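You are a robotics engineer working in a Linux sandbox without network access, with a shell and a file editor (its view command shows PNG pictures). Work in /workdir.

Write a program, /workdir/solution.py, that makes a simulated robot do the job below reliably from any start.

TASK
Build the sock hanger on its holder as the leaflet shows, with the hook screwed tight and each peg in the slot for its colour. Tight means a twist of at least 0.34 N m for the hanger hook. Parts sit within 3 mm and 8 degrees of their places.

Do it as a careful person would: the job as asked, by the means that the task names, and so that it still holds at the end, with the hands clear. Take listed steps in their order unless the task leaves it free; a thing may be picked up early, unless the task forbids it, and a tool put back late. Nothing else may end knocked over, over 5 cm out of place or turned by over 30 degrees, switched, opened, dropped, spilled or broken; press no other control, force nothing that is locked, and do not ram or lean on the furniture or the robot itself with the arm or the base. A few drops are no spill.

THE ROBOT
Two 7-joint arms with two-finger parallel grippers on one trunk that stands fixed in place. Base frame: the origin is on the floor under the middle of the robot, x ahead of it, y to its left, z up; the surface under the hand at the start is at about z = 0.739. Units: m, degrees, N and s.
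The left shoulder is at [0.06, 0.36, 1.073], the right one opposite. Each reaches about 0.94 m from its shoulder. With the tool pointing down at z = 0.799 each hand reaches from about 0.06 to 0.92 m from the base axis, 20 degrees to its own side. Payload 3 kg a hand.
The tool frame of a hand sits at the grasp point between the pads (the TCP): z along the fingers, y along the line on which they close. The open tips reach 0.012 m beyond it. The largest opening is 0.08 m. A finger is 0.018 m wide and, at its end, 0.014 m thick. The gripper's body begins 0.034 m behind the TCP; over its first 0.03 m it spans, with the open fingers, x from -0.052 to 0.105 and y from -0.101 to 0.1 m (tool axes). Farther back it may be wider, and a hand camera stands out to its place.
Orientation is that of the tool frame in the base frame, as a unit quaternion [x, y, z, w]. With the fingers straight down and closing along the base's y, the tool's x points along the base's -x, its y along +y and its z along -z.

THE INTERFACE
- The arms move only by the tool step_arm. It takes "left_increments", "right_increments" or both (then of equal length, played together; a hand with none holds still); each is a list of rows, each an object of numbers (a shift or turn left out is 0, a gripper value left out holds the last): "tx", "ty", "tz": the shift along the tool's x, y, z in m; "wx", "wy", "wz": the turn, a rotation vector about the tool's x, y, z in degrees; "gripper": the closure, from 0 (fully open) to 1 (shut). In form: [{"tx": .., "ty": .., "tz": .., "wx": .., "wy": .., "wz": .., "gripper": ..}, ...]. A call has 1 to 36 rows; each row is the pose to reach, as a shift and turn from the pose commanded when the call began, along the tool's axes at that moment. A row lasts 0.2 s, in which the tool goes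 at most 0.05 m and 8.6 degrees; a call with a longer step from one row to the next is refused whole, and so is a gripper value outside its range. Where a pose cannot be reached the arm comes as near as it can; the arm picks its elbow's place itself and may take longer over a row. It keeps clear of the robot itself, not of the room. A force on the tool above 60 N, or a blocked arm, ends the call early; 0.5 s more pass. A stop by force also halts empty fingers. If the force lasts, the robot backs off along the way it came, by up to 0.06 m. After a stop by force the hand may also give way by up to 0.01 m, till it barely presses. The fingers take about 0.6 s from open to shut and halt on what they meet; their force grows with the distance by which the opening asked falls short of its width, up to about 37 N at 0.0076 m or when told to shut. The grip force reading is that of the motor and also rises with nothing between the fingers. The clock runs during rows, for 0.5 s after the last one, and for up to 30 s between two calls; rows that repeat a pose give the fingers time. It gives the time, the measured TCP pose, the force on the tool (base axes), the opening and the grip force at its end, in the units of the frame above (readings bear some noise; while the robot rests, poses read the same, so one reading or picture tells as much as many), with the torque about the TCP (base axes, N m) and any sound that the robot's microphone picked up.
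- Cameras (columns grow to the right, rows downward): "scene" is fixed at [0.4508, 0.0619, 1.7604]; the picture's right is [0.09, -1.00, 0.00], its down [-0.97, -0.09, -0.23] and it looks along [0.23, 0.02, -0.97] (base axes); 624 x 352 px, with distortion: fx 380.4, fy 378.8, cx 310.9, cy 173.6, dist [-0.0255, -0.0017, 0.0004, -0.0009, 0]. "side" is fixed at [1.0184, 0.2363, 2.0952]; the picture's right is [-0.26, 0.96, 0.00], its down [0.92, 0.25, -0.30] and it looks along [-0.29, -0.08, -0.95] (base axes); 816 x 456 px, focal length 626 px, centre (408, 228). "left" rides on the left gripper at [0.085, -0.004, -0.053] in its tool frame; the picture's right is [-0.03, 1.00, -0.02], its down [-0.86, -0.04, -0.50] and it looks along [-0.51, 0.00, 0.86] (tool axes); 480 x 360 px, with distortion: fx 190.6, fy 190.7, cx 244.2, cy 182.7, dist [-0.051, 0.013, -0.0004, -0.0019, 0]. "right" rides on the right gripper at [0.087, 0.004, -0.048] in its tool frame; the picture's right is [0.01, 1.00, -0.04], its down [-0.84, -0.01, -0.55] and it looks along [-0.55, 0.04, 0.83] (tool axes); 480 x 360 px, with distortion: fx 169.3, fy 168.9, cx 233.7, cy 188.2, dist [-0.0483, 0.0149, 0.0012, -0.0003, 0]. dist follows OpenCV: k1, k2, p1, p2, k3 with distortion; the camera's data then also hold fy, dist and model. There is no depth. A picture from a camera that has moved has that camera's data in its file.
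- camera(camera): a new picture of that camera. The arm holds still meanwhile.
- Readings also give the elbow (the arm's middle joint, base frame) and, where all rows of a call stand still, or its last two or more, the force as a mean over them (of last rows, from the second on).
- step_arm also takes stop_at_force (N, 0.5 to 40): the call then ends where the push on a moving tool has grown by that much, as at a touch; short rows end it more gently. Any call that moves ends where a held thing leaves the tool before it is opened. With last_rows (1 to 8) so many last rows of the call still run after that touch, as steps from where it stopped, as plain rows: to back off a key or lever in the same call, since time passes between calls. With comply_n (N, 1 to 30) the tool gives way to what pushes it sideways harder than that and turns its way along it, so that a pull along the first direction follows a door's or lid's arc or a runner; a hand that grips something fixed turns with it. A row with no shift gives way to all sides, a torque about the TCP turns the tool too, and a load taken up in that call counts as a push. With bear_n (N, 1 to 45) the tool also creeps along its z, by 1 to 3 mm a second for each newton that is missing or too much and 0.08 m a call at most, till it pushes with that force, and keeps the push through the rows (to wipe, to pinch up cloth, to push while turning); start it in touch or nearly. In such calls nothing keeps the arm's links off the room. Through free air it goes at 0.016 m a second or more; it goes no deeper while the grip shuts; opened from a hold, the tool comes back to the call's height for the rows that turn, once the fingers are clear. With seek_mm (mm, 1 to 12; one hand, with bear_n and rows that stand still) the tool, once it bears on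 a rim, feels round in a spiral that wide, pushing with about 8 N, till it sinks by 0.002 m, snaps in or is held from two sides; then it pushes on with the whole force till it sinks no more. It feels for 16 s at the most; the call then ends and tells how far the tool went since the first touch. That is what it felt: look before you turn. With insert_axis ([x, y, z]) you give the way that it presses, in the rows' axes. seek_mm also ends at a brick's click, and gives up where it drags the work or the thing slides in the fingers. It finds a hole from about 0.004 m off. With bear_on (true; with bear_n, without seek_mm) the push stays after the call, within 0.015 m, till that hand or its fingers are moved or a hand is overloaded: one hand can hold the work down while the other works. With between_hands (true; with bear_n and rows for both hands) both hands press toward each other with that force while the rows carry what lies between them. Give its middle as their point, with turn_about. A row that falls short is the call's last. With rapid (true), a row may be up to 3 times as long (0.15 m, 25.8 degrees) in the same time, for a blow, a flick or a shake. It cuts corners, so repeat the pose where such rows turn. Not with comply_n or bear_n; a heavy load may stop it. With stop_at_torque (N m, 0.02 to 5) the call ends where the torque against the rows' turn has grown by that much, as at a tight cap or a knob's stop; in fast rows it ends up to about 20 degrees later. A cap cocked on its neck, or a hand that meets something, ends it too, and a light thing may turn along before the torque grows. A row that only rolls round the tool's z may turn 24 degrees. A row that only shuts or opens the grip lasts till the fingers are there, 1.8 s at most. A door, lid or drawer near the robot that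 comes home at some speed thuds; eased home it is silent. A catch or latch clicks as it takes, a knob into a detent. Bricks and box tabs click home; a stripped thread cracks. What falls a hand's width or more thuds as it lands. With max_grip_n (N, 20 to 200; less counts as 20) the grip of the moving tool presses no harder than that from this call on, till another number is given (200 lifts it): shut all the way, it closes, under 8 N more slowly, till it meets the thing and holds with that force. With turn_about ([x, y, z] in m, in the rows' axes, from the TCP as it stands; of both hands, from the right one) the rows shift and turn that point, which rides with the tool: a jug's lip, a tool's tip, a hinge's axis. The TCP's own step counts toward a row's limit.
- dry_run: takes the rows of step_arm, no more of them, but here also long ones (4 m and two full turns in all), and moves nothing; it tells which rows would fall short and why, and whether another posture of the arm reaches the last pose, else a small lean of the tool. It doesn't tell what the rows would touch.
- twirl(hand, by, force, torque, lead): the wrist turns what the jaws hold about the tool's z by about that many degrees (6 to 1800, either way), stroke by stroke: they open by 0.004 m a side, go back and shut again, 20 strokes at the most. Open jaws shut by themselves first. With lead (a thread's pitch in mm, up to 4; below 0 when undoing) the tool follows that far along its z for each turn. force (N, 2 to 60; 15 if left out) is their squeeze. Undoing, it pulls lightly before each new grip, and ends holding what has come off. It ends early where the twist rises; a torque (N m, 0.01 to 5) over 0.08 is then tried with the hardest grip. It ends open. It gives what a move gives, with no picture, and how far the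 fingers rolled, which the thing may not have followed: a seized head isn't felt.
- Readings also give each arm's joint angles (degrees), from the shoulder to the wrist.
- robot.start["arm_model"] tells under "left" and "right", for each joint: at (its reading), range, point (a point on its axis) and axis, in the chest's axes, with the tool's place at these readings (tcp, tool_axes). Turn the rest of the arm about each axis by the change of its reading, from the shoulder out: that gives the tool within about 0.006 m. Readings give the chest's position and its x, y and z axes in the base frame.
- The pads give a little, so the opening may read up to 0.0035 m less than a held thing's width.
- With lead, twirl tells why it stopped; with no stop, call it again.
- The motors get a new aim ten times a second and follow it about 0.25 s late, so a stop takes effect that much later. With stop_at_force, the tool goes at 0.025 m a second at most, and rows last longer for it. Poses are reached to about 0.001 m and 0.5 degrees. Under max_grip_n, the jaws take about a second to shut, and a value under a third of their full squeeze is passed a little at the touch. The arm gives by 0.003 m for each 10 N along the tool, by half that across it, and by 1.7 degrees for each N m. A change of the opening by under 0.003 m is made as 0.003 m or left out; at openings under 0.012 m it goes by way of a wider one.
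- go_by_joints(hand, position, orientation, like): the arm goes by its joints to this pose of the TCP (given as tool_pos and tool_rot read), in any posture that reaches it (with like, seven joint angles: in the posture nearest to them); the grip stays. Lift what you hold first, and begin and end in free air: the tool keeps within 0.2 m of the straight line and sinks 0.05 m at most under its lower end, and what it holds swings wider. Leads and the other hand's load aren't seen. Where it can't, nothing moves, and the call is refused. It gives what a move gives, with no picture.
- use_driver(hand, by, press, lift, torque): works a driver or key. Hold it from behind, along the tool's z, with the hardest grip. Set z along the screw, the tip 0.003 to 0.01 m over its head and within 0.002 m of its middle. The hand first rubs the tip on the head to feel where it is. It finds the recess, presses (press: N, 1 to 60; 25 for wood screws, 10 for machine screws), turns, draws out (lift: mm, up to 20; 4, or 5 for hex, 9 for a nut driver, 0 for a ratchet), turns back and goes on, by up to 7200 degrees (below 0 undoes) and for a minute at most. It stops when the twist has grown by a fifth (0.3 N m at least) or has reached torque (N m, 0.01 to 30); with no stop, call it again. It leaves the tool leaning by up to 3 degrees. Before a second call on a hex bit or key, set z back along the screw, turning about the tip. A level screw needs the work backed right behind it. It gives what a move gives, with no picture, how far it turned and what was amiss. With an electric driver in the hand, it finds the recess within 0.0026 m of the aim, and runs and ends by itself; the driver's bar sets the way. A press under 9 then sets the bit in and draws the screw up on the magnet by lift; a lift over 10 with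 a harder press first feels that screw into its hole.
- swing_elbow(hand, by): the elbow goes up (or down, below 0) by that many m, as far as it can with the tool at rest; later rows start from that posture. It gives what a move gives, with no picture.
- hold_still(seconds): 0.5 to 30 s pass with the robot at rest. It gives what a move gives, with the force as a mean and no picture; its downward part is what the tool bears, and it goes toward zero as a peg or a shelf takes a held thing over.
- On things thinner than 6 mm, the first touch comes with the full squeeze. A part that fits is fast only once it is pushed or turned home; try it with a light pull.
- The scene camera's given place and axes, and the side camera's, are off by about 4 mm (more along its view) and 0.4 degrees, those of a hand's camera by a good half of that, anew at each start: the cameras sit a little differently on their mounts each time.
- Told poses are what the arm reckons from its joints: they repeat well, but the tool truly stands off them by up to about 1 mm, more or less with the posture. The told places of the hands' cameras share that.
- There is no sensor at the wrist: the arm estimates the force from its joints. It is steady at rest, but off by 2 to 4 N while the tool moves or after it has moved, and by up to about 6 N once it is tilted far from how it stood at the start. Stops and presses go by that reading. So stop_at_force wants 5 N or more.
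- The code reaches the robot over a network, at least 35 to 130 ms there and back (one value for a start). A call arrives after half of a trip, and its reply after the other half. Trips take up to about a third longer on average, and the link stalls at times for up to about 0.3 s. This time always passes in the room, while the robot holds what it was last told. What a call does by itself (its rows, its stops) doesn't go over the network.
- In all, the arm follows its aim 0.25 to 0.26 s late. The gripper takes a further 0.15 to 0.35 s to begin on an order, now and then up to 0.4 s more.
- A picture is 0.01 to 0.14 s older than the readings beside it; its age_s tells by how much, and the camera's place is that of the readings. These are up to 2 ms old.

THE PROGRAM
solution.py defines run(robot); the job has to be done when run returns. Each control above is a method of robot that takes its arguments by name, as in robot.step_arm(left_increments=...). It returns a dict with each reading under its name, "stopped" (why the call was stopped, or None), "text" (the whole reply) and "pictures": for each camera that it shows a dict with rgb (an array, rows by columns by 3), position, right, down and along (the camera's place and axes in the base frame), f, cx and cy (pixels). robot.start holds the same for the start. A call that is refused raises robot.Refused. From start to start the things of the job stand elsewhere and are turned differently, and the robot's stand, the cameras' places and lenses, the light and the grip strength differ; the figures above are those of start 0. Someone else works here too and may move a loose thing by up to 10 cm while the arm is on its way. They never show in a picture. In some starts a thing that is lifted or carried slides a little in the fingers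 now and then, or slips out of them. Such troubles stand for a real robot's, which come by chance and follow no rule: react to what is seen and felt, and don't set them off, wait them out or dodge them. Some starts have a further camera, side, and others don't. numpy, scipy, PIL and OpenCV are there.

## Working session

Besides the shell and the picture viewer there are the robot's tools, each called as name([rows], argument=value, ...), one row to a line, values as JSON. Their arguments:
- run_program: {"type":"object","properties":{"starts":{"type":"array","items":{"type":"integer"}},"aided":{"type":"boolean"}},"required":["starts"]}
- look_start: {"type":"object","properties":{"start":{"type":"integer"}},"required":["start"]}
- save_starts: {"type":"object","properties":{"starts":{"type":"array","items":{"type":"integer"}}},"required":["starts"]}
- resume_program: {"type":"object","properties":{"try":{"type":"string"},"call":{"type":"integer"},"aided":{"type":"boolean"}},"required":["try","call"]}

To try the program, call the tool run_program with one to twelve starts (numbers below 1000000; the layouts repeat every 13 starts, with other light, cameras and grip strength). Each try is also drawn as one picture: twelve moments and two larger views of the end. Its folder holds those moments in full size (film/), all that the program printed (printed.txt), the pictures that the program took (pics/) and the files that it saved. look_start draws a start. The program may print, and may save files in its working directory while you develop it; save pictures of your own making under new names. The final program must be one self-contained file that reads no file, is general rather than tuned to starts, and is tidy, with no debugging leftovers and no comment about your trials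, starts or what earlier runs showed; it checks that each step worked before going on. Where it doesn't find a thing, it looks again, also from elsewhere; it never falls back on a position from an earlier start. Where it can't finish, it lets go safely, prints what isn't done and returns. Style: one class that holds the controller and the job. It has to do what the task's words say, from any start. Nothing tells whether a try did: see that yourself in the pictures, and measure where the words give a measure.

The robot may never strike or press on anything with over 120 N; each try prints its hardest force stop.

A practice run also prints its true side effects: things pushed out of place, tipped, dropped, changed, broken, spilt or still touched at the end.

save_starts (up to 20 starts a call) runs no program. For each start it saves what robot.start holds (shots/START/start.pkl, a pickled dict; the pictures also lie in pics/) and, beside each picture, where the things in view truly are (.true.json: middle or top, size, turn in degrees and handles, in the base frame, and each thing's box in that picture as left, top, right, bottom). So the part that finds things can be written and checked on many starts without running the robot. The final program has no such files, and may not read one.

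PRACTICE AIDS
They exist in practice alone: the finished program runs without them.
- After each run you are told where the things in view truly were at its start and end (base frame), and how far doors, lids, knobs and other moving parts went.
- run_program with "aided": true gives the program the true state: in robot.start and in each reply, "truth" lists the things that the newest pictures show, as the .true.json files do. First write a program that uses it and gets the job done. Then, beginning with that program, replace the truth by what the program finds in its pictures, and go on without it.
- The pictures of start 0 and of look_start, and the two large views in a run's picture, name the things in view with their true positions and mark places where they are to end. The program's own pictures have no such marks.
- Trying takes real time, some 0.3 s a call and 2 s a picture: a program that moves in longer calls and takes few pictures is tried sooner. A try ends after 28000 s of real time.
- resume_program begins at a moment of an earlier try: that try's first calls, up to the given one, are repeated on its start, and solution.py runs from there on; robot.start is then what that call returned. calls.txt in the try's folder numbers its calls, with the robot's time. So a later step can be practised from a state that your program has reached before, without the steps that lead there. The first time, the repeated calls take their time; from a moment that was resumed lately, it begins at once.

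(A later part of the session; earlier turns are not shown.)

```bash
cd /workdir; ls runs | tail -15; dev/st runs/033_*; wc -l src/*.py
```

```text
032_start63
032_start64
032_start65
032_start66
032_start67
033_start68
033_start69
033_start70
033_start71
033_start72
033_start73
033_start74
033_start75
033_start76
033_start88
_start68 huL2 arL1 DROP !del:183 S@18 arL1 arL1 arL6 DROP !del:444 S@42 arL0 DROP !del:531 S@49 arL2 !sit:665 S@61 arL6 arL57t90> S@71 arL23t90> arL8t90 feel
_start69 arL12> DROP !del:119 S@14 huL0 arL2 arL1 feel arL0 arL0 DROP !del:429 S@33 arL0
_start70 huL1 arL4 !con:164 !con:181 S@20 arL4 DROP !del:261 S@27 arL0 DROP !del:348 S@34 arL0 arL0 arL5 DROP !del:636 S@61 arL5 S@84 S@89 S@94 S@99
_start71 arL11> DROP !del:116 S@14 arL11> huL4 arL3 arL2 DROP !del:354 S@28 arL77t90> S@35 arL1 !con:509 arL22t91> arL7t90 arL0 DROP !del:700 S@51 LOST S@85 LOST
_start72 hoL55t93> S@14 huL0 arL5 DROP !del:264 S@24 arL2 arL2 SLIP !del:367 S@33 arL2 arL22t90> arL8t90 arL0 DROP !del:602 S@47 arL66t175> S@54 arL0 DROP !del:781 S@61 LOST arL21t179> arL8t90 S@103 LOST
_start73 huL3 arL3 DROP !del:185 S@18 arL3 arL3 DROP !del:325 S@28 LOST arL0 DROP !del:618 S@66 arL0 !con:684 DROP !del:723 S@75 LOST arL30t90> !con:998 arL20t90> arL7t90 S@119 arL24t90> DROP !del:1218 S@125 arL24t90> arL11t90 !con:1327 S@137 arL55t90> S@146 arL21t90> arL8t90
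_start74 arR34> DROP !del:119 S@14 arR42> DROP !del:217 S@25 arR45> !pic:308 arR47> !con:324 !con:340 S@39 arR45> S@45 huL7 arR7 arR4 DROP !del:617 S@58 arR0 arL6 DROP !del:825 S@79 arL6 arR30t90> arR22t90> arR8t90 !sit:1100 S@96 arR6t6
_start75 arL34> DROP !del:119 S@14 arL45> S@25 arR62t175> arR63t174> S@32 huL1 arR6 arR4 arR4 arR4 arR6 arR5 arL0 arL0 feel arR23t180> arL8t90 !sit:861 S@67 arR10
_start76 arL8> DROP !del:120 S@14 arL58t90> S@20 huL4 arR10 arL22t90> arL8t90 feel arR2 arL1 !con:552 DROP !del:587 S@43 arL1 !sit:723 S@55 arL6
_start88 arL34> arL45> S@15 huL1 arL9 arL13 arR3 arR6 DROP !del:389 S@32 LOST arL0 feel arL0 DROP !del:766 S@76 arL0 S@91 LOST
   149 src/p1_geom.py
   244 src/p2_shapes.py
   190 src/p3_vision.py
   452 src/p4_find.py
   329 src/p5_plan.py
   804 src/p6_job.py
  2168 total
```

```bash
cd /workdir; cat src/p6*.py
```

```text
# ------------------------------------------------------------------------------ the job

class HangerBuilder:
    """Drives the arms and builds the hanger."""

    def __init__(self, robot):
        self.robot = robot
        self.reading = robot.start
        self.mounts = {hand: np.eye(4) for hand in HANDS}
        self.balances = {hand: np.ones(3) for hand in HANDS}
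        self.table, self.scale = TABLE_HEIGHT, 1.0
        self.holder = self.leaflet = self.ground = None
        self.parts, self.seats, self.failed_moves = [], [], []
        self.load, self.dead_ends = None, 0
        self.aims = {hand: self.tool(hand) for hand in HANDS}

    # Moving

    def tool(self, hand):
        pose = shift(self.reading[hand + "_tool_pos"])
        pose[:3, :3] = Rotation.from_quat(self.reading[hand + "_tool_rot"]).as_matrix()
        return pose

    def opening(self, hand):
        return self.reading[hand + "_grip_width"]

    def play(self, hand, poses, opening=None, **options):
        """Runs the tool through the poses; tells whether nothing stopped it.

        The commanded pose is kept track of; only plain moves, which bear on nothing, correct it by the reading.
        """
        for first in range(0, len(poses), 20):
            some = poses[first:first + 20]
            rows = rows_for(self.aims[hand], some)
            if opening is not None:
                rows = [{**row, "gripper": float(np.clip(1 - opening / FULL_OPENING, 0, 1))} for row in rows]
            self.reading = self.robot.step_arm(**{hand + "_increments": rows}, **options)
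            if self.load and self.load.hand == hand:
                self.load.part.pose = self.tool(hand) @ self.load.in_tool
            followed = "stop_at_force" in options or "bear_n" not in options and self.arrived(hand, some[-1])
            if self.reading["stopped"] or not followed:
                self.aims[hand] = self.tool(hand)
                return False
            self.aims[hand] = blend(some[-1], self.tool(hand), 0 if options else 0.3)
        return True

    def go(self, hand, target, step=0.04, **options):
        return self.play(hand, route(hand, self.aims[hand], target, step), **options)

    def grip(self, hand, opening):
        return self.play(hand, [self.aims[hand]], opening)

    def hover(self, hand, pose, height):
        """A pose at least that far over another, where the hand may open wide."""
        heights = self.surroundings()[-1]
        return shift(max(height, lift_needed(hand, pose[None], FULL_OPENING, heights)[0] + 5 * MM) * Z) @ pose

    def height_over(self, hand, target):
        return self.tool(hand)[2, 3] - target[2, 3]

    def push(self, hand):
        return self.reading[hand + "_ft_force"][2]

    def press(self, hand, target, force=0.0):
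        """Lowers the tool until it touches, then pushes if a force is given; tells whether it reached the target."""
        free = self.height_over(hand, target) < 4 * MM or self.go(hand, shift(4 * MM * Z) @ target, 5 * MM, stop_at_force=7)
        for _ in range(3):
            if free and self.height_over(hand, target) > MM:
                deeper = shift(-(self.height_over(hand, target) + 6 * MM) * Z) @ self.aims[hand]
                free = self.go(hand, deeper, 2 * MM, stop_at_force=7)
        self.bear_down(hand, target, force)
        return self.height_over(hand, target) < 2.5 * MM

    def bear_down(self, hand, target, force):
        """Builds a push up in short strokes, and keeps it straight although the loaded arm gives outward.

        At the target, a held part only gets somewhat more than it took on the way. Tells whether it met a firm stop.
        """
        inward, needed = unit((posture(hand, target).shoulder - target[:3, 3]) * (1, 1, 0)), 0
        for _ in range(16):
            height, push = self.height_over(hand, target), self.push(hand)
            needed = push if height > 2 * MM or self.load is None else needed
            stroke = min(5 * MM, GIVE_PER_NEWTON * (min(force, needed + 17) - push), height + 3 * MM)
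            aim = shift(((self.aims[hand] - target)[2, 3] - stroke) * Z + GIVE_PER_NEWTON / 3 * (push + 3) * inward) @ target
            if stroke < 1.5 * MM or not self.go(hand, aim, 3 * MM, stop_at_force=25):
                break
        self.relax(hand)
        return push > needed + 8

    def relax(self, hand):
        """Takes the push off a tool that bears on something, and leaves it where it is."""
        if self.push(hand) > 5:
            self.go(hand, shift(-MM * Z) @ self.tool(hand))

    def feel_in(self, hand, width=4):
        """Feels round for the hole on whose rim the load bears."""
        down = -self.aims[hand][2, :3]
        self.play(hand, [self.aims[hand]] * 3, bear_n=10, seek_mm=width, insert_axis=down.tolist())
        self.aims[hand] = shift(-GIVE_PER_NEWTON * self.push(hand) * Z) @ self.tool(hand)
        self.relax(hand)

    def work_in(self, hand, target, force=0.0):
        """Presses the tool down to the target, feeling for the way where it catches; tells whether it got there."""
        if self.press(hand, target, force):
            return True
        if self.load and not self.holding():
            return False
        self.feel_in(hand)
        return self.press(hand, shift((self.tool(hand) - target)[:3, 3] * (1, 1, 0)) @ target, max(force, 15))

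    def others(self, *parts):
        return [other for other in self.parts if all(other is not part for part in parts)]

    def surroundings(self, *but):
        return relief(self.others(*but), self.table, self.scale)

    def path_to(self, hand, target):
        """Poses that lead to the target over everything that is in the way."""
        start, load = self.aims[hand], self.load if self.load and self.load.hand == hand else None
        heights = self.surroundings(load and load.part)[-1]
        line = np.array([start] + route(hand, start, target, 0.015))
        lifts = np.max([lift_needed(hand, line, opening, heights) for opening in (0.01, 0.045, FULL_OPENING)], 0)
        if load:
            points = apply(load.in_tool, self.scale * part_points(load.part.kind))
            lifts = np.maximum(lifts, depth_in(heights, placed(line, points)).max(1))
        level = (line[:, 2, 3] + lifts).max() + 0.025 if len(line) > 3 else 0
        corners = [start] + [shift(max(level - pose[2, 3], 0) * Z) @ pose for pose in (start, target)] + [target]
        legs = [route(hand, a, b) + [b] for a, b in zip(corners, corners[1:]) if not np.allclose(a, b)]
        return sum(legs, [])[:-1] or [target]

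    def arrived(self, hand, target):
        distance, angle = gap(self.tool(hand), target)
        return distance < 5 * MM and angle < 3

    def is_parked(self, hand):
        return np.linalg.norm(self.tool(hand)[:3, 3] - PARKED * (1, SIDES[hand], 1)) < 0.03

    def park(self, hand):
        if not self.is_parked(hand):
            self.play(hand, self.path_to(hand, pointing_down(PARKED * (1, SIDES[hand], 1))))

    def straighten(self, hand):
        """Gives an arm its plain posture again if its elbow has wandered far to the side."""
        if abs(self.reading[hand + "_joint angles"][2]) > 55:
            self.park(hand)
            pose = dict(position=list(self.reading[hand + "_tool_pos"]), orientation=list(self.reading[hand + "_tool_rot"]))
            with suppress(self.robot.Refused):
                self.reading = self.robot.go_by_joints(hand=hand, like=PARKED_JOINTS, **pose)
                self.aims[hand] = self.tool(hand)

    def travel(self, hand, target, opening=None):
        """Takes a hand to a pose in free air, with the other hand out of the way; an empty one feels its way down."""
        self.park(HANDS[hand == "left"])
        if self.load is None:
            self.straighten(hand)
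        descent = 0 if self.load else max(self.table + CLEAR_HEIGHT - target[2, 3], 0)
        over = shift(descent * Z) @ target
        if not self.play(hand, self.path_to(hand, over), opening) and not self.reading["stopped"]:
            self.play(hand, self.path_to(hand, over), opening)
        if descent and self.arrived(hand, over):
            self.go(hand, target, 5 * MM, stop_at_force=12)
        return self.arrived(hand, target)

    # Looking

    def look(self, hand):
        picture = self.robot.camera(camera=hand)["pictures"][hand]
        return make_view(picture, hand, self.tool(hand), self.opening(hand), self.mounts[hand], self.balances[hand])

    def look_at(self, point, distance, yaw=0.0, pitch=0.0, hands=HANDS):
        """A picture of a point from about that distance, with the tool turned about so."""
        options = np.array(list(product(range(-40, 41, 20), (-10, 0, 10, 20, 30), (20, 30, 40), (1, 1.25, 1.6, 2, 2.6))))
        tools = np.array([pointing_down(point, yaw + more, lean)
                          @ shift(-CAMERA_IN_TOOL - times * distance * turn(Y, -angle)[:3, 2])
                          for more, lean, angle, times in options])
        prices = np.abs(options - (0, pitch, 30, 1)) @ (1 / 20, 1 / 10, 1 / 20, 6)
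        maps = self.surroundings()
        costs = np.array([prices + pose_costs(hand, shift(-0.02 * Z) @ tools, FULL_OPENING, maps)
                          + 2 * self.is_parked(hand) for hand in hands])
        number, best = np.unravel_index(costs.argmin(), costs.shape)
        if np.isfinite(costs.min()):
            self.travel(hands[number], tools[best], FULL_OPENING)
        return self.look(hands[number])

    def overview(self, attempt):
        """Pictures of the whole table, from somewhat other places at each attempt."""
        views = []
        for hand, x, y in OVERVIEW:
            place = (x, y, 1.05) + 0.05 * np.sin(2 * attempt) * (X + Y)
            self.travel(hand, pointing_down(place, 0, -10), FULL_OPENING)
            views.append(self.look(hand))
        return views

    def survey(self):
        """Finds the holder, calibrates the hand cameras on it and finds all other things."""
        views = []
        for attempt in range(3):
            views += self.overview(attempt)
            for hand in HANDS:
                self.balances[hand][:] = white_balance([view.rgb for view in views if view.hand == hand])
            if self.holder is None:
                views += self.calibrate(views)
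            if self.holder is not None:
                self.parts = [self.holder] + find_racks(views, self.table, self.scale)
                self.leaflet = find_leaflet(views, self.table, self.scale, self.parts)
                pegs = [part for part in self.parts if part.kind == "peg"]
                tops = [colour_at(views, apply(peg.pose, MM * SIZE.head_height * Z)) for peg in pegs]
                if self.leaflet is not None and sum(top is not None for top in tops) == 12:
                    break
        else:
            raise RuntimeError("the holder, the racks or the leaflet can't be found")
        for peg, colour in zip(pegs, share_out_colours(tops)):
            peg.colour = colour
        self.parts.append(self.leaflet)
        missing = []
        for kinds, colour in ((["hub", "hook"], "teal"), (["arm"] * 4, "white")):
            for part in find_loose(kinds, colour, views, self.table, self.scale, self.parts):
                self.parts.append(part)
                kinds.remove(part.kind)
            missing += [new_part(kind, self.holder.pose, colour) for kind in kinds]
        self.ground = table_top(self.parts, self.holder.pose[:3, 3], self.scale)
        for part in missing:
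            self.search(part)

    def calibrate(self, views):
        """Measures the holder, the kit's scale and the cameras' mounts from close by."""
        found = fit_holder(holder_guesses(views), views)
        if found.share < 0.45:
            return []
        pose = found.holder.pose
        leaflet = find_leaflet(views, pose[2, 3], found.scale, [found.holder])
        self.parts = [part for part in (found.holder, leaflet) if part is not None]
        close = [self.look_at(apply(pose, 0.04 * Z), distance, SIDES[hand] * yaw, pitch, [hand]) for hand in HANDS
                 for distance, yaw, pitch in ((0.21, 45, 0), (0.21, 0, 20), (0.19, -45, 0), (0.21, -120, 0))]
        found = fit_holder([shift(lift * MM * Z) @ pose for lift in (-7, 0, 7)], views + close)
        if found.share > 0.55:
            self.holder, self.scale, self.table = found.holder, found.scale, found.holder.pose[2, 3]
            for hand in HANDS:
                self.mounts[hand][:] = found.mounts[hand]
        return close

    def read_leaflet(self):
        for yaw in (0, 25, -25):
            order = read_plan(self.look_at(apply(self.leaflet.pose, PLAN_VIEW), 0.2, yaw, 15), self.leaflet)
            if order is not None:
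                return order
        raise RuntimeError("the leaflet's colours can't be read")

    def lay_out(self, colours):
        """The seats of all parts, grouped in the leaflet's steps."""
        s, size = SIZE, self.scale * MM

        def seat(kind, colour, name, on, place, depth, yaw=0):
            return new_place(turn(Z, yaw) @ shift(size * place), on, size * depth, kind=kind, colour=colour, name=name)

        holder = new_place(self.holder.pose, part=self.holder)
        hub = seat("hub", "teal", "hub", holder, (s.socket_top - s.hub_bottom) * Z, s.hub_bottom)
        arm_place = (s.hub_hole_at - s.tenon_at) * X + s.arm_seat * Z
        arms = [seat("arm", "white", f"arm {n + 1}", hub, arm_place, s.hub_top - s.arm_seat, 90 * n) for n in range(4)]
        hook_height = s.arm_seat + s.arm_top
        hook = seat("hook", "teal", "hook", hub, hook_height * Z, s.stud_top - hook_height)
        pegs = [[seat("peg", colour, f"{colour} peg of {arm.name}", arm,
                      (s.slot_first + slot * s.slot_pitch) * X + s.arm_top * Z, s.peg_length) for arm in arms]
                for slot, colour in enumerate(colours)]
        return [[hub], arms, [hook], *pegs]

    def with_pegs(self, part):
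        """A part together with the pegs that hang in it."""
        return [part] + [peg for peg in self.parts if peg.carrier is part]

    def refit(self, body, views, freedom, guesses=None, pivot=None):
        """Fits parts anew from guessed poses of the first one; tells whether the pictures show them."""
        trials = [[new_part(part.kind, guess @ inverse(body[0].pose) @ part.pose) for part in body]
                  for guess in guesses or [body[0].pose]]
        results = [fit(trial, views, self.scale, freedom, (6, 4, 3, 2, 2), self.others(*body),
                       None if pivot is None else shift(apply(trial[0].pose, pivot))) for trial in trials]
        shares = [result.share * (result.count >= 12) for result in results]
        if max(shares) > 0.55:
            for part, found in zip(body, trials[np.argmax(shares)]):
                part.pose = found.pose
        return max(shares) > 0.55

    def follow(self, place, views):
        """Measures anew a part that sits in its place, within the play that it has there."""
< truncated lines 285-519 >
... break
            nearly_in = shift((3 * MM + place.depth / 6) * Z) @ target
            if np.isinf(pose_costs(hand, nearly_in[None], move.opening, self.surroundings(part))[0]):
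                return None
        self.play(hand, route(hand, self.aims[hand], above @ target, 5 * MM) + [above @ target])
        return target if self.holding() else None

    def insert_peg(self, move, target):
        """Lowers a peg into a slot, trying a little to each side while it lands on the rim.

        Once in, it stays: drawing it out of the push fit would lift the hanger.
        """
        hand, slot = move.hand, pose_of(move.place)
        for aside in PROBES:
            tried = shift(slot[:3, :2] @ aside) @ target
            entry, rim = (shift((height - move.way[2, 3]) * Z) @ tried for height in (PUSH_FIT_LENGTH, move.place.depth))
            if aside.any():
                self.play(hand, [shift(6 * MM * Z) @ pose for pose in (self.aims[hand], self.aims[hand], rim, rim)])
            free = self.go(hand, entry, 5 * MM, stop_at_force=7)
            if self.height_over(hand, rim) < -4 * MM:
                if not free and self.holding():
                    self.feel_in(hand, 3)
                if self.holding():
                    short, in_arm = shift(min(move.way[2, 3], 4 * MM) * Z), move.place.on.part.kind == "arm"
                    firm = self.bear_down(hand, short @ tried, PUSH_FIT_FORCE if in_arm else 15)
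                    move.place.wants_push = in_arm and not (firm and self.height_over(hand, tried) < 4 * MM)
                return True
            if not self.holding():
                break
        return False

    def insert(self, move, target):
        """Lowers the load into its place, feeling for the way where it catches; tells whether it went in."""
        hand, place = move.hand, move.place
        if place.on is None:
            self.press(hand, target)
            return self.holding()
        if move.part.kind == "peg":
            return self.insert_peg(move, target)
        if move.part.kind == "hook":
            target = shift((place.depth - MM) * Z) @ target
        return self.work_in(hand, target) and self.holding()

    def deliver(self, move):
        """Puts the load in its place, aiming anew each time that it misses; tells whether it is in."""
        for _ in range(3):
            target = self.aim(move)
            if target is None:
                return False
            if self.insert(move, target):
                return True
            self.go(move.hand, shift((move.place.depth + 8 * MM) * Z) @ self.aims[move.hand], 0.012)
        return False

    def put_aside(self, move):
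        """Changes a move so that it puts the load down to be taken anew, and does so; tells whether it is down."""
        maps = self.surroundings(move.part)
        stops = self.stations(move.part, maps)
        tools = np.reshape([pose_of(place) @ way @ inverse(self.load.in_tool) for place, way in stops], (-1, 4, 4))
        costs = pose_costs(move.hand, shift(3 * MM * Z) @ tools, move.opening, maps)
        while self.holding() and np.isfinite(costs).any():
            best = costs.argmin()
            move.place, move.way = stops[best]
            if self.deliver(move):
                return True
            costs[np.linalg.norm((tools - tools[best])[:, :3, 3], axis=1) < 0.04] = np.inf
        return False

    def let_go(self, move):
        self.load = None
        if self.opening(move.hand) < move.opening - 2 * MM:
            self.grip(move.hand, max(move.opening, self.opening(move.hand) + 8 * MM))
        self.go(move.hand, self.hover(move.hand, self.aims[move.hand], 0.045), 0.015)

    def twist(self, hand):
        return self.reading[hand + "_wrist_torque"][2]

    def tighten(self, hand, tools, idle_twist):
        """Turns the held hook through poses a degree apart, a few at a time; tells whether the twist rose to tight."""
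        while tools and self.holding():
            twists = []
            while not twists or len(twists) < 3 and np.mean(twists) > TIGHT_TWIST:
                self.go(hand, tools[0], stop_at_torque=2 * TIGHT_TWIST)
                twists.append(self.twist(hand) - idle_twist)
            if np.mean(twists) > TIGHT_TWIST:
                return True
            tools = tools[1 if twists[0] > TIGHT_TWIST / 3 else 4:]
        return False

    def screw(self, move):
        """Runs the hook down the stud in half turns, letting go of its ring to go back; tells whether it is tight."""
        hand, hook, seat, idle_twists = move.hand, move.part, pose_of(move.place), [self.twist(move.hand)]
        pose = shift([*seat[:2, 3], hook.pose[2, 3]]) @ turn(Z, heading(hook.pose[:3, 0]))
        grip, caught = inverse(pose) @ self.aims[hand], False
        for stroke in range(22):
            by = max(SIDES[hand] * posture(hand, pose @ grip).roll + 100, 10)
            turns = [pose @ turn(Z, -angle) @ shift(-self.scale * THREAD_LEAD * angle / 360 * Z) for angle in range(int(by))]
            tools = [shift(-MM * Z) @ turned @ grip for turned in turns]
            if caught or (turns[-1] - seat)[2, 3] < 2 * MM:
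                if self.tighten(hand, tools, np.median(idle_twists)):
                    return True
                caught = False
            else:
                caught = not self.play(hand, tools[::8], stop_at_torque=0.5)
                idle_twists += [] if caught else [self.twist(hand)]
            pose = shift(turns[-1][:3, 3]) @ turn(Z, heading(hook.pose[:3, 0]))
            grip = max((move.grip, move.grip @ turn(Z, 180)), key=lambda g: SIDES[hand] * posture(hand, pose @ g).roll)
            load, self.load, hook.pose = self.load, None, pose
            self.grip(hand, 0.06)
            self.go(hand, pose @ grip)
            if stroke % 3 == 1 and self.refit([hook], [self.look(hand)], (0.3, 0.3, 3, 0, 0, 5)):
                pose = shift([*pose[:2, 3], hook.pose[2, 3]]) @ turn(Z, heading(pose[:3, 0]))
            if not self.go(hand, pose @ grip):
                break
            self.grip(hand, 0.0)
            self.load, load.in_tool = load, inverse(grip)
            if not self.holding():
                break
        return False

    def height_in_place(self, part, place, view):
        """How far over its place a picture shows the part, or None if it isn't there."""
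        self.follow(place.on, [view])
        wanted = pose_of(place)
        if part.kind == "hook":
            wanted = shift(wanted[:3, 3]) @ turn(Z, heading(part.pose[:3, 0]))
        guesses = [shift(z * MM * Z) @ wanted for z in range(0, 30 if part.kind == "peg" else 1, 4)]
        freedom = {"arm": (2, 2, 2, 0.3, 0.3, 3), "peg": (0.2, 0.2, 2, 0, 0, 0)}.get(part.kind, (0.2, 0.2, 2, 0, 0, 3))
        if not (self.refit([part], [view], freedom, guesses) and self.shows_colour(part, [view]) and is_upright(part)):
            return None
        return part.pose[2, 3] - wanted[2, 3]

    def push_home(self, peg, place):
        """Presses on the middle of a peg's head with the tips of the shut fingers."""
        top = apply(pose_of(place), self.scale * MM * SIZE.head_height * Z)
        tools = np.array([pointing_down(top, yaw, pitch) @ shift(-TIP_EDGE * (np.sign(pitch), 1, 1))
                          for yaw, pitch in product(range(0, 360, 10), (0, -15, 15))])
        maps = self.surroundings(peg)
        costs = np.array([pose_costs(hand, tools, 0.0, maps) + self.is_parked(hand) for hand in HANDS])
        number, best = np.unravel_index(costs.argmin(), costs.shape)
        hand, target, place.wants_push = HANDS[number], tools[best], False
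        if np.isfinite(costs.min()) and self.travel(hand, self.hover(hand, target, 0.045), 0.0):
            self.work_in(hand, target, PUSH_FIT_FORCE)
            self.go(hand, self.hover(hand, target, 0.045), 0.015)

    def sits(self, part, place, view):
        """Tells whether the part is in its place, looking again if in doubt; a peg that may stand proud is pushed home."""
        for yaw in (0, 60, -60, None):
            height = self.height_in_place(part, place, view)
            if height is not None and abs(height) < (1.8 if part.kind == "peg" else 2.5) * MM and not place.wants_push:
                part.pose = levelled(shift(-height * Z) @ part.pose)
                return True
            if yaw is None:
                return False
            if place.on.part.kind == "arm" and (height is not None or yaw and self.follow(place.on, [view])):
                self.push_home(part, place)
            view = self.look_at(pose_of(place)[:3, 3], 0.16, yaw)

    def carry_out(self, move):
        """Takes a part to its place, and sees that it is there or else where it went; tells whether all went to plan."""
        hand, part = move.hand, move.part
        picked = self.pick(move)
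        if not picked:
            self.failed_moves += [move] if picked is False else []
            return False
        done = part.kind == "hook" and move.place.on is not None and gap(part.pose, pose_of(move.place))[0] < 0.016
        if not done:
            self.lift_out(move)
            done = self.deliver(move)
        if not done and self.grip(hand, 0.0) and self.holding():
            self.failed_moves.append(move)
            done = self.put_aside(move)
        place = move.place
        if done and part.kind == "hook" and place.on is not None:
            done = self.screw(move)
        self.let_go(move)
        if done and place.on is None and not move.rough:
            part.pose = pose_of(place)
        elif done and place.on is not None and self.sits(part, place, self.look(hand)):
            place.part = part
            part.carrier = place.on.part if part.kind == "peg" else None
        else:
            self.search(part)
            return False
        return True

    def inspect(self):
        """Sees that the hub and the arms are still in their seats, and looks for those that aren't."""
        hub, doubtful = self.seats[0], [seat for seat in self.seats[:5] if seat.part is not None]
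        for yaw in (0, 50, -50) if doubtful else ():
            view = self.look_at(apply(self.holder.pose, 0.08 * Z), 0.22, yaw, -10)
            self.follow(hub.on, [view])
            shown = [seat for seat in doubtful if self.follow(seat, [view])]
            doubtful = [seat for seat in doubtful if not any(seat is other or seat is hub for other in shown)]
            if not doubtful:
                return
        if self.seats[5].part is not None:
            raise RuntimeError("the hanger has come off its holder")
        lost = [seat.part for seat in doubtful]
        self.parts = self.others(*lost)
        for seat, part in zip(doubtful, lost):
            seat.part = None
            self.search(part)

    def square_up(self):
        """Lines the hub and the arms up with the holder; they all have some play. Tells whether they are square."""
        hub, *arms = self.seats[:5]
        extras = np.zeros(len(arms))
        for attempt in range(13):
            turns = np.array([heading((inverse(pose_of(hub) @ arm.local) @ arm.part.pose)[:3, 0]) for arm in arms])
            hub_turn = heading((inverse(pose_of(hub)) @ hub.part.pose)[:3, 0])
            error = max(np.abs(turns).max(), np.abs(turns - hub_turn).max() / 2.7)
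            if attempt == 12 or error < 0.8 + 0.03 * attempt:
                return error < 1.5
            worst = np.abs(turns - hub_turn / 3).argmax()
            side = np.sign(hub_turn / 3 - turns[worst])
            self.swing(arms[worst], side * SOCKET_PLAY + extras[worst])
            extras[worst] += 0.7 * side
            self.inspect()

    def swing(self, seat, beyond):
        """Leads an arm by a peg beyond its line and back onto it; clamped, it turns in the hub only at the hub's stop."""
        centre, grips, moves = pose_of(seat.on), firm_grips("peg", self.scale), []
        motions = [centre @ turn(Z, angle) @ seat.local @ inverse(seat.part.pose) for angle in (beyond, 0)]
        for peg in self.with_pegs(seat.part)[1:]:
            costs = holding_costs([peg.pose] + [motion @ peg.pose for motion in motions], grips, self.surroundings(peg)).max(0)
            costs += [[self.is_parked(hand) - 200 * gap(peg.pose, centre)[0]] for hand in HANDS]
            moves.append(cheapest_move(peg, grips, [(seat, np.eye(4))], costs[None]))
        move = min(moves, key=lambda move: move.cost)
        if np.isinf(move.cost):
            return
        hand, target = move.hand, shift(2 * MM * Z) @ move.part.pose @ move.grip
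        if self.travel(hand, self.hover(hand, target, 0.05), move.opening):
            if self.reach_for(hand, target, move.opening):
                self.grip(hand, 0.0)
                for motion in motions:
                    self.go(hand, motion @ target, 2 * MM, stop_at_force=20)
            self.let_go(move)

    # The job

    def advance(self, step):
        """Makes one move toward filling the seats of a step of the leaflet."""
        kind, colour, empty = step[0].kind, step[0].colour, [seat for seat in step if seat.part is None]
        move = self.next_move(empty) or self.make_room(self.loose_parts(kind, colour))
        if move is None:
            loose = self.loose_parts(kind, colour)
            doubtful = loose[0] if len(loose) >= len(empty) else new_part(kind, self.holder.pose, colour)
            self.dead_ends += 1
            if self.dead_ends > MOST_DEAD_ENDS or not self.search(doubtful):
                raise RuntimeError(f"no {colour} {kind} can be brought to its seat")
        elif not self.carry_out(move) or all(seat.part is not None for seat in step):
            self.inspect()

    def build(self):
        self.survey()
        steps = self.lay_out(self.read_leaflet())
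        self.seats = sum(steps, [])
        for _ in range(MOST_MOVES):
            open_steps = [step for step in steps if any(seat.part is None for seat in step)]
            if not open_steps:
                break
            self.advance(open_steps[0])
        else:
            raise RuntimeError("too many moves went wrong")
        if not self.square_up():
            raise RuntimeError("the arms don't line up with the holder")

    def work(self):
        """Builds the hanger as far as that can be done, and ends with the hands empty and clear."""
        try:
            self.build()
        except (RuntimeError, self.robot.Refused) as trouble:
            empty = ", ".join(seat.name for seat in self.seats if seat.part is None) if self.seats else "all"
            print(f"The hanger isn't finished: {trouble}. Parts not in place: {empty or 'none'}.")
            if self.load is not None:
                move = self.load.move
                if gap(move.part.pose, pose_of(move.place))[0] > move.place.depth + 3 * MM:
                    self.put_aside(move)
                self.let_go(move)
        for hand in HANDS:
            self.park(hand)


def run(robot):
    HangerBuilder(robot).work()
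```

```bash
cd /workdir; sed -n 283,522p src/p6*.py
```

```text
    def follow(self, place, views):
        """Measures anew a part that sits in its place, within the play that it has there."""
        part, tenon = place.part, self.scale * MM * SIZE.tenon_at * X
        if part.kind == "rack":
            return self.refit(self.with_pegs(part), views, (2, 2, 0, 0, 0, 1.5))
        if part.kind != "arm":
            turns = [pose_of(place) @ turn(Z, angle) for angle in (0, -2, 2)]
            return self.refit([part], views, (0.5, 0.5, 0, 0, 0, 1.5), turns)
        swings = [pose_of(place) @ shift(tenon) @ turn(Z, angle) @ shift(-tenon) for angle in range(-9, 10, 3)]
        return self.refit(self.with_pegs(part), views, (1.5, 1.5, 0, 0, 0, 2), [part.pose] + swings, tenon)

    def shows_colour(self, part, views):
        if part.kind == "peg" and part.pose[2, 2] > 0.9:
            rgb = colour_at(views, apply(part.pose, MM * SIZE.head_height * Z))
            return rgb is not None and nearest_colour(rgb) == part.colour
        matches = [evidence(view, part.colour, self.table, self.scale, self.others(part)) for view in views]
        score, area = silhouette_score(part, views, matches, self.scale)
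        return score > 0.2 * area

    def confirm(self, part, views):
        """Tells whether a loose part still is about where it was, and measures it anew."""
        if part.carrier is not None:
            shown = self.refit(self.with_pegs(part.carrier), views, (3, 3, 0, 0, 0, 2))
        else:
            lean = 0 if is_upright(part) else 1
            guesses = look_alikes(part) if abs(part.pose[2, 2]) > 0.7 else None
            shown = self.refit([part], views, (4, 4, lean / 5, lean, lean, 4), guesses)
        in_shade = part.kind == "arm" and abs(part.pose[2, 0]) > 0.9
        return shown and (in_shade or self.shows_colour(part, views))

    def search(self, part):
        """Looks for a part that isn't where it was thought to be: first around there, then all over the table."""
        near, tried = np.r_[part.pose[:2, 3], self.table], []
        self.parts, part.carrier = self.others(part), None
        views = [self.look_at(near, 0.3, yaw) for yaw in (-70, 70)]
        for attempt in range(3):
            views += self.overview(attempt - 1) if attempt else []
            ground = cv2.dilate(self.ground, np.ones((61 + 70 * attempt,) * 2))
            places = colour_spots(part.colour, views, near, ground, self.scale, self.parts)
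            for place in [place for place in places if all(np.linalg.norm(place - other) > 0.04 for other in tried)][:3]:
                close = [self.look_at(place, 0.16, yaw) for yaw in (-110, 0, 110)]
                part.pose = find_tumbled(part, close, place, self.table, self.scale, self.parts)
                if part.pose is not None:
                    self.take_note(part, close[-1])
                    return True
                views += close
                tried += [place] if attempt else []
        return False

    def take_note(self, part, view):
        """Adds a part that was found again; a peg may have dropped into a slot, and its own slot is as good as any."""
        self.parts = [other for other in self.parts if other.kind != "peg" or gap(other.pose, part.pose)[0] > 8 * MM]
        empty = [seat for seat in self.seats if seat.kind == "peg" and seat.part is None]
        for slot in self.rack_slots() + empty if part.kind == "peg" and part.pose[2, 2] > 0.95 else ():
            *aside, height = (inverse(pose_of(slot)) @ part.pose)[:3, 3]
            if np.linalg.norm(aside) < 8 * MM and -5 * MM < height < 50 * MM:
                part.pose, part.carrier = shift(max(height, 0) * Z) @ pose_of(slot), slot.on.part
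                self.parts.append(part)
                if slot.colour == part.colour and self.sits(part, slot, view):
                    slot.part = part
                elif slot.colour is not None and height < 15 * MM:
                    raise RuntimeError(f"a {part.colour} peg is stuck halfway in a slot")
                return
        self.parts.append(part)

    # Planning

    def loose_parts(self, kind, colour=None):
        return [part for part in self.others(*(seat.part for seat in self.seats))
                if part.kind == kind and colour in (None, part.colour)]

    def rack_slots(self):
        """The empty slots of the racks."""
        slots = [new_place(local, new_place(rack.pose, part=rack), self.scale * MM * SIZE.peg_length, colour=None)
                 for rack in self.parts if rack.kind == "rack" for local in rack_places(np.eye(4), self.scale)]
        return [slot for slot in slots if all(gap(pose_of(slot), other.pose)[0] > 0.015 for other in self.parts)]

    def stations(self, part, maps):
        """Places where a part can be put down to be taken anew, each with a way round for it."""
        places = []
        if part.kind != "peg" or part.pose[2, 2] < 0.9:
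            spots = map(new_place, free_spots(part, maps, self.ground, self.holder.pose[:3, 3], self.scale))
            places += [(spot, way) for spot in spots for way in ways_down(part, spot.local, self.scale)]
        if part.kind == "peg":
            places += product(self.rack_slots(), ways_in("peg"))
        return places

    def way_out(self, part, others):
        """The shift that gets a part out from under the others, or None."""
        if part.carrier is not None:
            return 0 * Z
        roofs, walls = (relief([other for other in others if other.kind not in kinds], self.table, self.scale)[0]
                        for kinds in (["holder"], ["hub", "arm", "hook"]))
        return way_free(part, self.scale, roofs, walls, self.holder.pose[:3, 3])

    def taking_costs(self, part, grips, others=None):
        """Costs by hand and grip of taking a part from among the others."""
        others = others or self.others(part)
        way = self.way_out(part, others)
        if way is None:
            return np.full((len(HANDS), len(grips.poses)), np.inf)
        poses = [shift(share * way) @ part.pose for share in np.linspace(0, 1, 5 if way.any() else 1)]
        costs = holding_costs(poses, grips, relief(others, self.table, self.scale)).max(0) + REGRIP_COST * way.any()
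        for failed in self.failed_moves:
            if failed.part is part:
                costs[HANDS.index(failed.hand)] += [3 * (gap(grip, failed.grip)[1] < 8) for grip in grips.poses]
        return costs

    def plan(self, part, seats, aside=False):
        """For each seat, the part's next move on its cheapest way there.

        With aside, that move ends on a spot that will stay clear of the hanger.
        """
        grips, maps = firm_grips(part.kind, self.scale), self.surroundings(part)
        start = self.taking_costs(part, grips)
        ends = [[(seat, way) for way in ways_in(part.kind)] for seat in seats]
        goals = [ending_costs(ways, grips, maps) + fitting_costs(part.kind, ways, grips) for ways in ends]
        moves = [cheapest_move(part, grips, ways, start + costs + (np.inf if aside else 0)) for ways, costs in zip(ends, goals)]
        if max(move.cost for move in moves) < 2 * REGRIP_COST:
            return moves
        if aside:
            maps = relief(self.others(part) + [stand_in(seat) for seat in self.seats[:5]], self.table, self.scale)
        stops = self.stations(part, maps)
        stop_costs = ending_costs(stops, grips, maps)
        onward = np.array([onward_costs(costs, stops, stop_costs) for costs in goals])[..., None, None]
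        moves = [cheapest_move(part, grips, stops, start + stop_costs + rest, move) for move, rest in zip(moves, onward)]
        if min(move.cost for move in moves) < ROUGH_COST or part.carrier is not None:
            return moves
        grips = rough_grips(part, self.scale, self.surroundings(part)[0])
        best = np.argsort(self.taking_costs(part, grips).min(0))[:60]
        grips = grip_set(*(values[best] for values in vars(grips).values()))
        totals = self.taking_costs(part, grips) + ending_costs(stops, grips, maps) + ROUGH_COST / 2
        totals[[place.on is not None or tilt_between(place.local @ way, part.pose) > 3 for place, way in stops]] = np.inf
        return [cheapest_move(part, grips, stops, totals + rest.clip(0, ROUGH_COST), move) for move, rest in zip(moves, onward)]

    def hemmed_in_by(self, seat):
        """The loose parts that will be hard to take once a seat is filled."""
        def is_hemmed_in(part):
            grips = firm_grips(part.kind, self.scale)
            before, after = (self.taking_costs(part, grips, self.others(part) + more).min() for more in ([], [stand_in(seat)]))
            return after >= before + 5

        return [part for part in self.loose_parts("arm") + self.loose_parts("hook")
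                if seat.kind in ("hub", "arm") and gap(part.pose, pose_of(seat))[0] < 0.28 and is_hemmed_in(part)]

    def make_room(self, loose):
        """The move that takes a part off again because it hems one of the loose ones in, or None."""
        filled = [seat for seat in self.seats if seat.part is not None]
        on_top = [seat for seat in filled if not any(other.on is seat or other.kind == "hook" for other in filled)]
        for part, seat in product(loose, on_top):
            grips = rough_grips(part, self.scale, self.surroundings(part, seat.part)[0])
            if np.isfinite(self.taking_costs(part, grips, self.others(part, seat.part))).any():
                seat.part.carrier = seat.on.part
                move = self.plan(seat.part, [seat], aside=True)[0]
                if np.isfinite(move.cost):
                    seat.part = None
                    return move
                seat.part.carrier = None
        return None

    def next_move(self, seats):
        """The move to make for a step's empty seats, with the loose parts shared out among them, or None."""
        wanted = self.loose_parts(seats[0].kind, seats[0].colour)
        in_the_way = [self.hemmed_in_by(seat) for seat in seats]
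        options = [self.plan(part, seats) for part in wanted]
        costs = np.reshape([[min(move.cost, 1000) for move in row] for row in options], (-1, len(seats)))
        allowed = [(i, j) for i, j in np.argwhere(costs < 1000) if all(part is wanted[i] for part in in_the_way[j])]
        shared_out = [pair for pair in zip(*linear_sum_assignment(costs)) if pair in allowed and costs[pair] < ROUGH_COST / 2]
        if allowed:
            i, j = max(shared_out, key=costs.item) if shared_out else min(allowed, key=costs.item)
            return options[i][j]
        moves = [move for part in self.parts if any(part is other for other in sum(in_the_way, [])) for move in
                 self.plan(part, [seat for seat in self.seats if seat.kind == part.kind and seat.part is None], aside=True)]
        moves = [move for move in moves if np.isfinite(move.cost)] or [options[i][j] for i, j in np.argwhere(costs < 1000)]
        return min(moves, key=lambda move: move.cost, default=None)

    # Handling parts

    def holding(self):
        return self.opening(self.load.hand) > 2.5 * MM

    def reach_for(self, hand, target, opening):
        """Brings the open fingers down round a part; tells whether nothing was in their way."""
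        self.grip(hand, opening)
        if self.go(hand, shift(0.04 * Z) @ target, 0.02):
            self.go(hand, target, 5 * MM, stop_at_force=9)
        return gap(self.tool(hand), target)[0] < 3 * MM

    def pick(self, move):
        """Takes the part; gives None if it has to be planned for anew, else whether it is held."""
        hand, part = move.hand, move.part
        above = self.hover(hand, part.pose @ move.grip, 0.06)
        if self.travel(hand, above, FULL_OPENING) and not self.confirm(part, [self.look(hand)]):
            if not self.confirm(part, [self.look_at(middle_of(part, self.scale), 0.2, yaw) for yaw in (-45, 45)]):
                self.search(part)
                return None
            self.travel(hand, above, FULL_OPENING)
        if not self.arrived(hand, above):
            return False
        target, way = part.pose @ move.grip, self.way_out(part, self.others(part))
        cost = pose_costs(hand, target[None], move.opening, self.surroundings(part))[0]
        if way is None or np.isinf(cost) or gap(above, target)[1] > 20:
            return None
        if self.reach_for(hand, target, move.opening):
            self.grip(hand, 0.0)
            self.load = Record(move=move, part=part, hand=hand, in_tool=inverse(move.grip), way_out=way)
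            if self.holding() and (move.rough or abs(self.opening(hand) - move.width) < 3.5 * MM):
                return True
        self.let_go(move)
        return False

    def lift_out(self, move):
        hand, part = move.hand, move.part
        if self.load.way_out.any():
            self.go(hand, shift(DRAG_HEIGHT * Z) @ self.aims[hand], 5 * MM, stop_at_force=6)
            self.go(hand, shift(self.load.way_out) @ self.aims[hand], 5 * MM, stop_at_force=10)
        self.go(hand, shift((0.025 if part.carrier is None else 0.085) * Z) @ self.aims[hand], 0.012)
        part.carrier = None

    def aim(self, move):
        """Brings the load over its place by a picture that shows both; gives the tool's end pose, or None."""
        hand, part, place = move.hand, move.part, move.place
        above = shift((0.03 if place.on is None else place.depth + 8 * MM) * Z)
        target = pose_of(place) @ move.way @ inverse(self.load.in_tool)
        for _ in range(3):
            if not (self.holding() and self.travel(hand, above @ target) and self.holding()):
                return None
            if place.on is None:
                return target
            view = self.look(hand)
            if part.kind != "peg":
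                self.load.in_tool = measure_held(part, view, self.scale, self.others(part))
            self.follow(place.on, [view])
            before, target = target, pose_of(place) @ move.way @ inverse(self.load.in_tool)
            distance, angle = gap(before, target)
            if distance < 4 * MM and angle < 3:
                break
            nearly_in = shift((3 * MM + place.depth / 6) * Z) @ target
            if np.isinf(pose_costs(hand, nearly_in[None], move.opening, self.surroundings(part))[0]):
                return None
```

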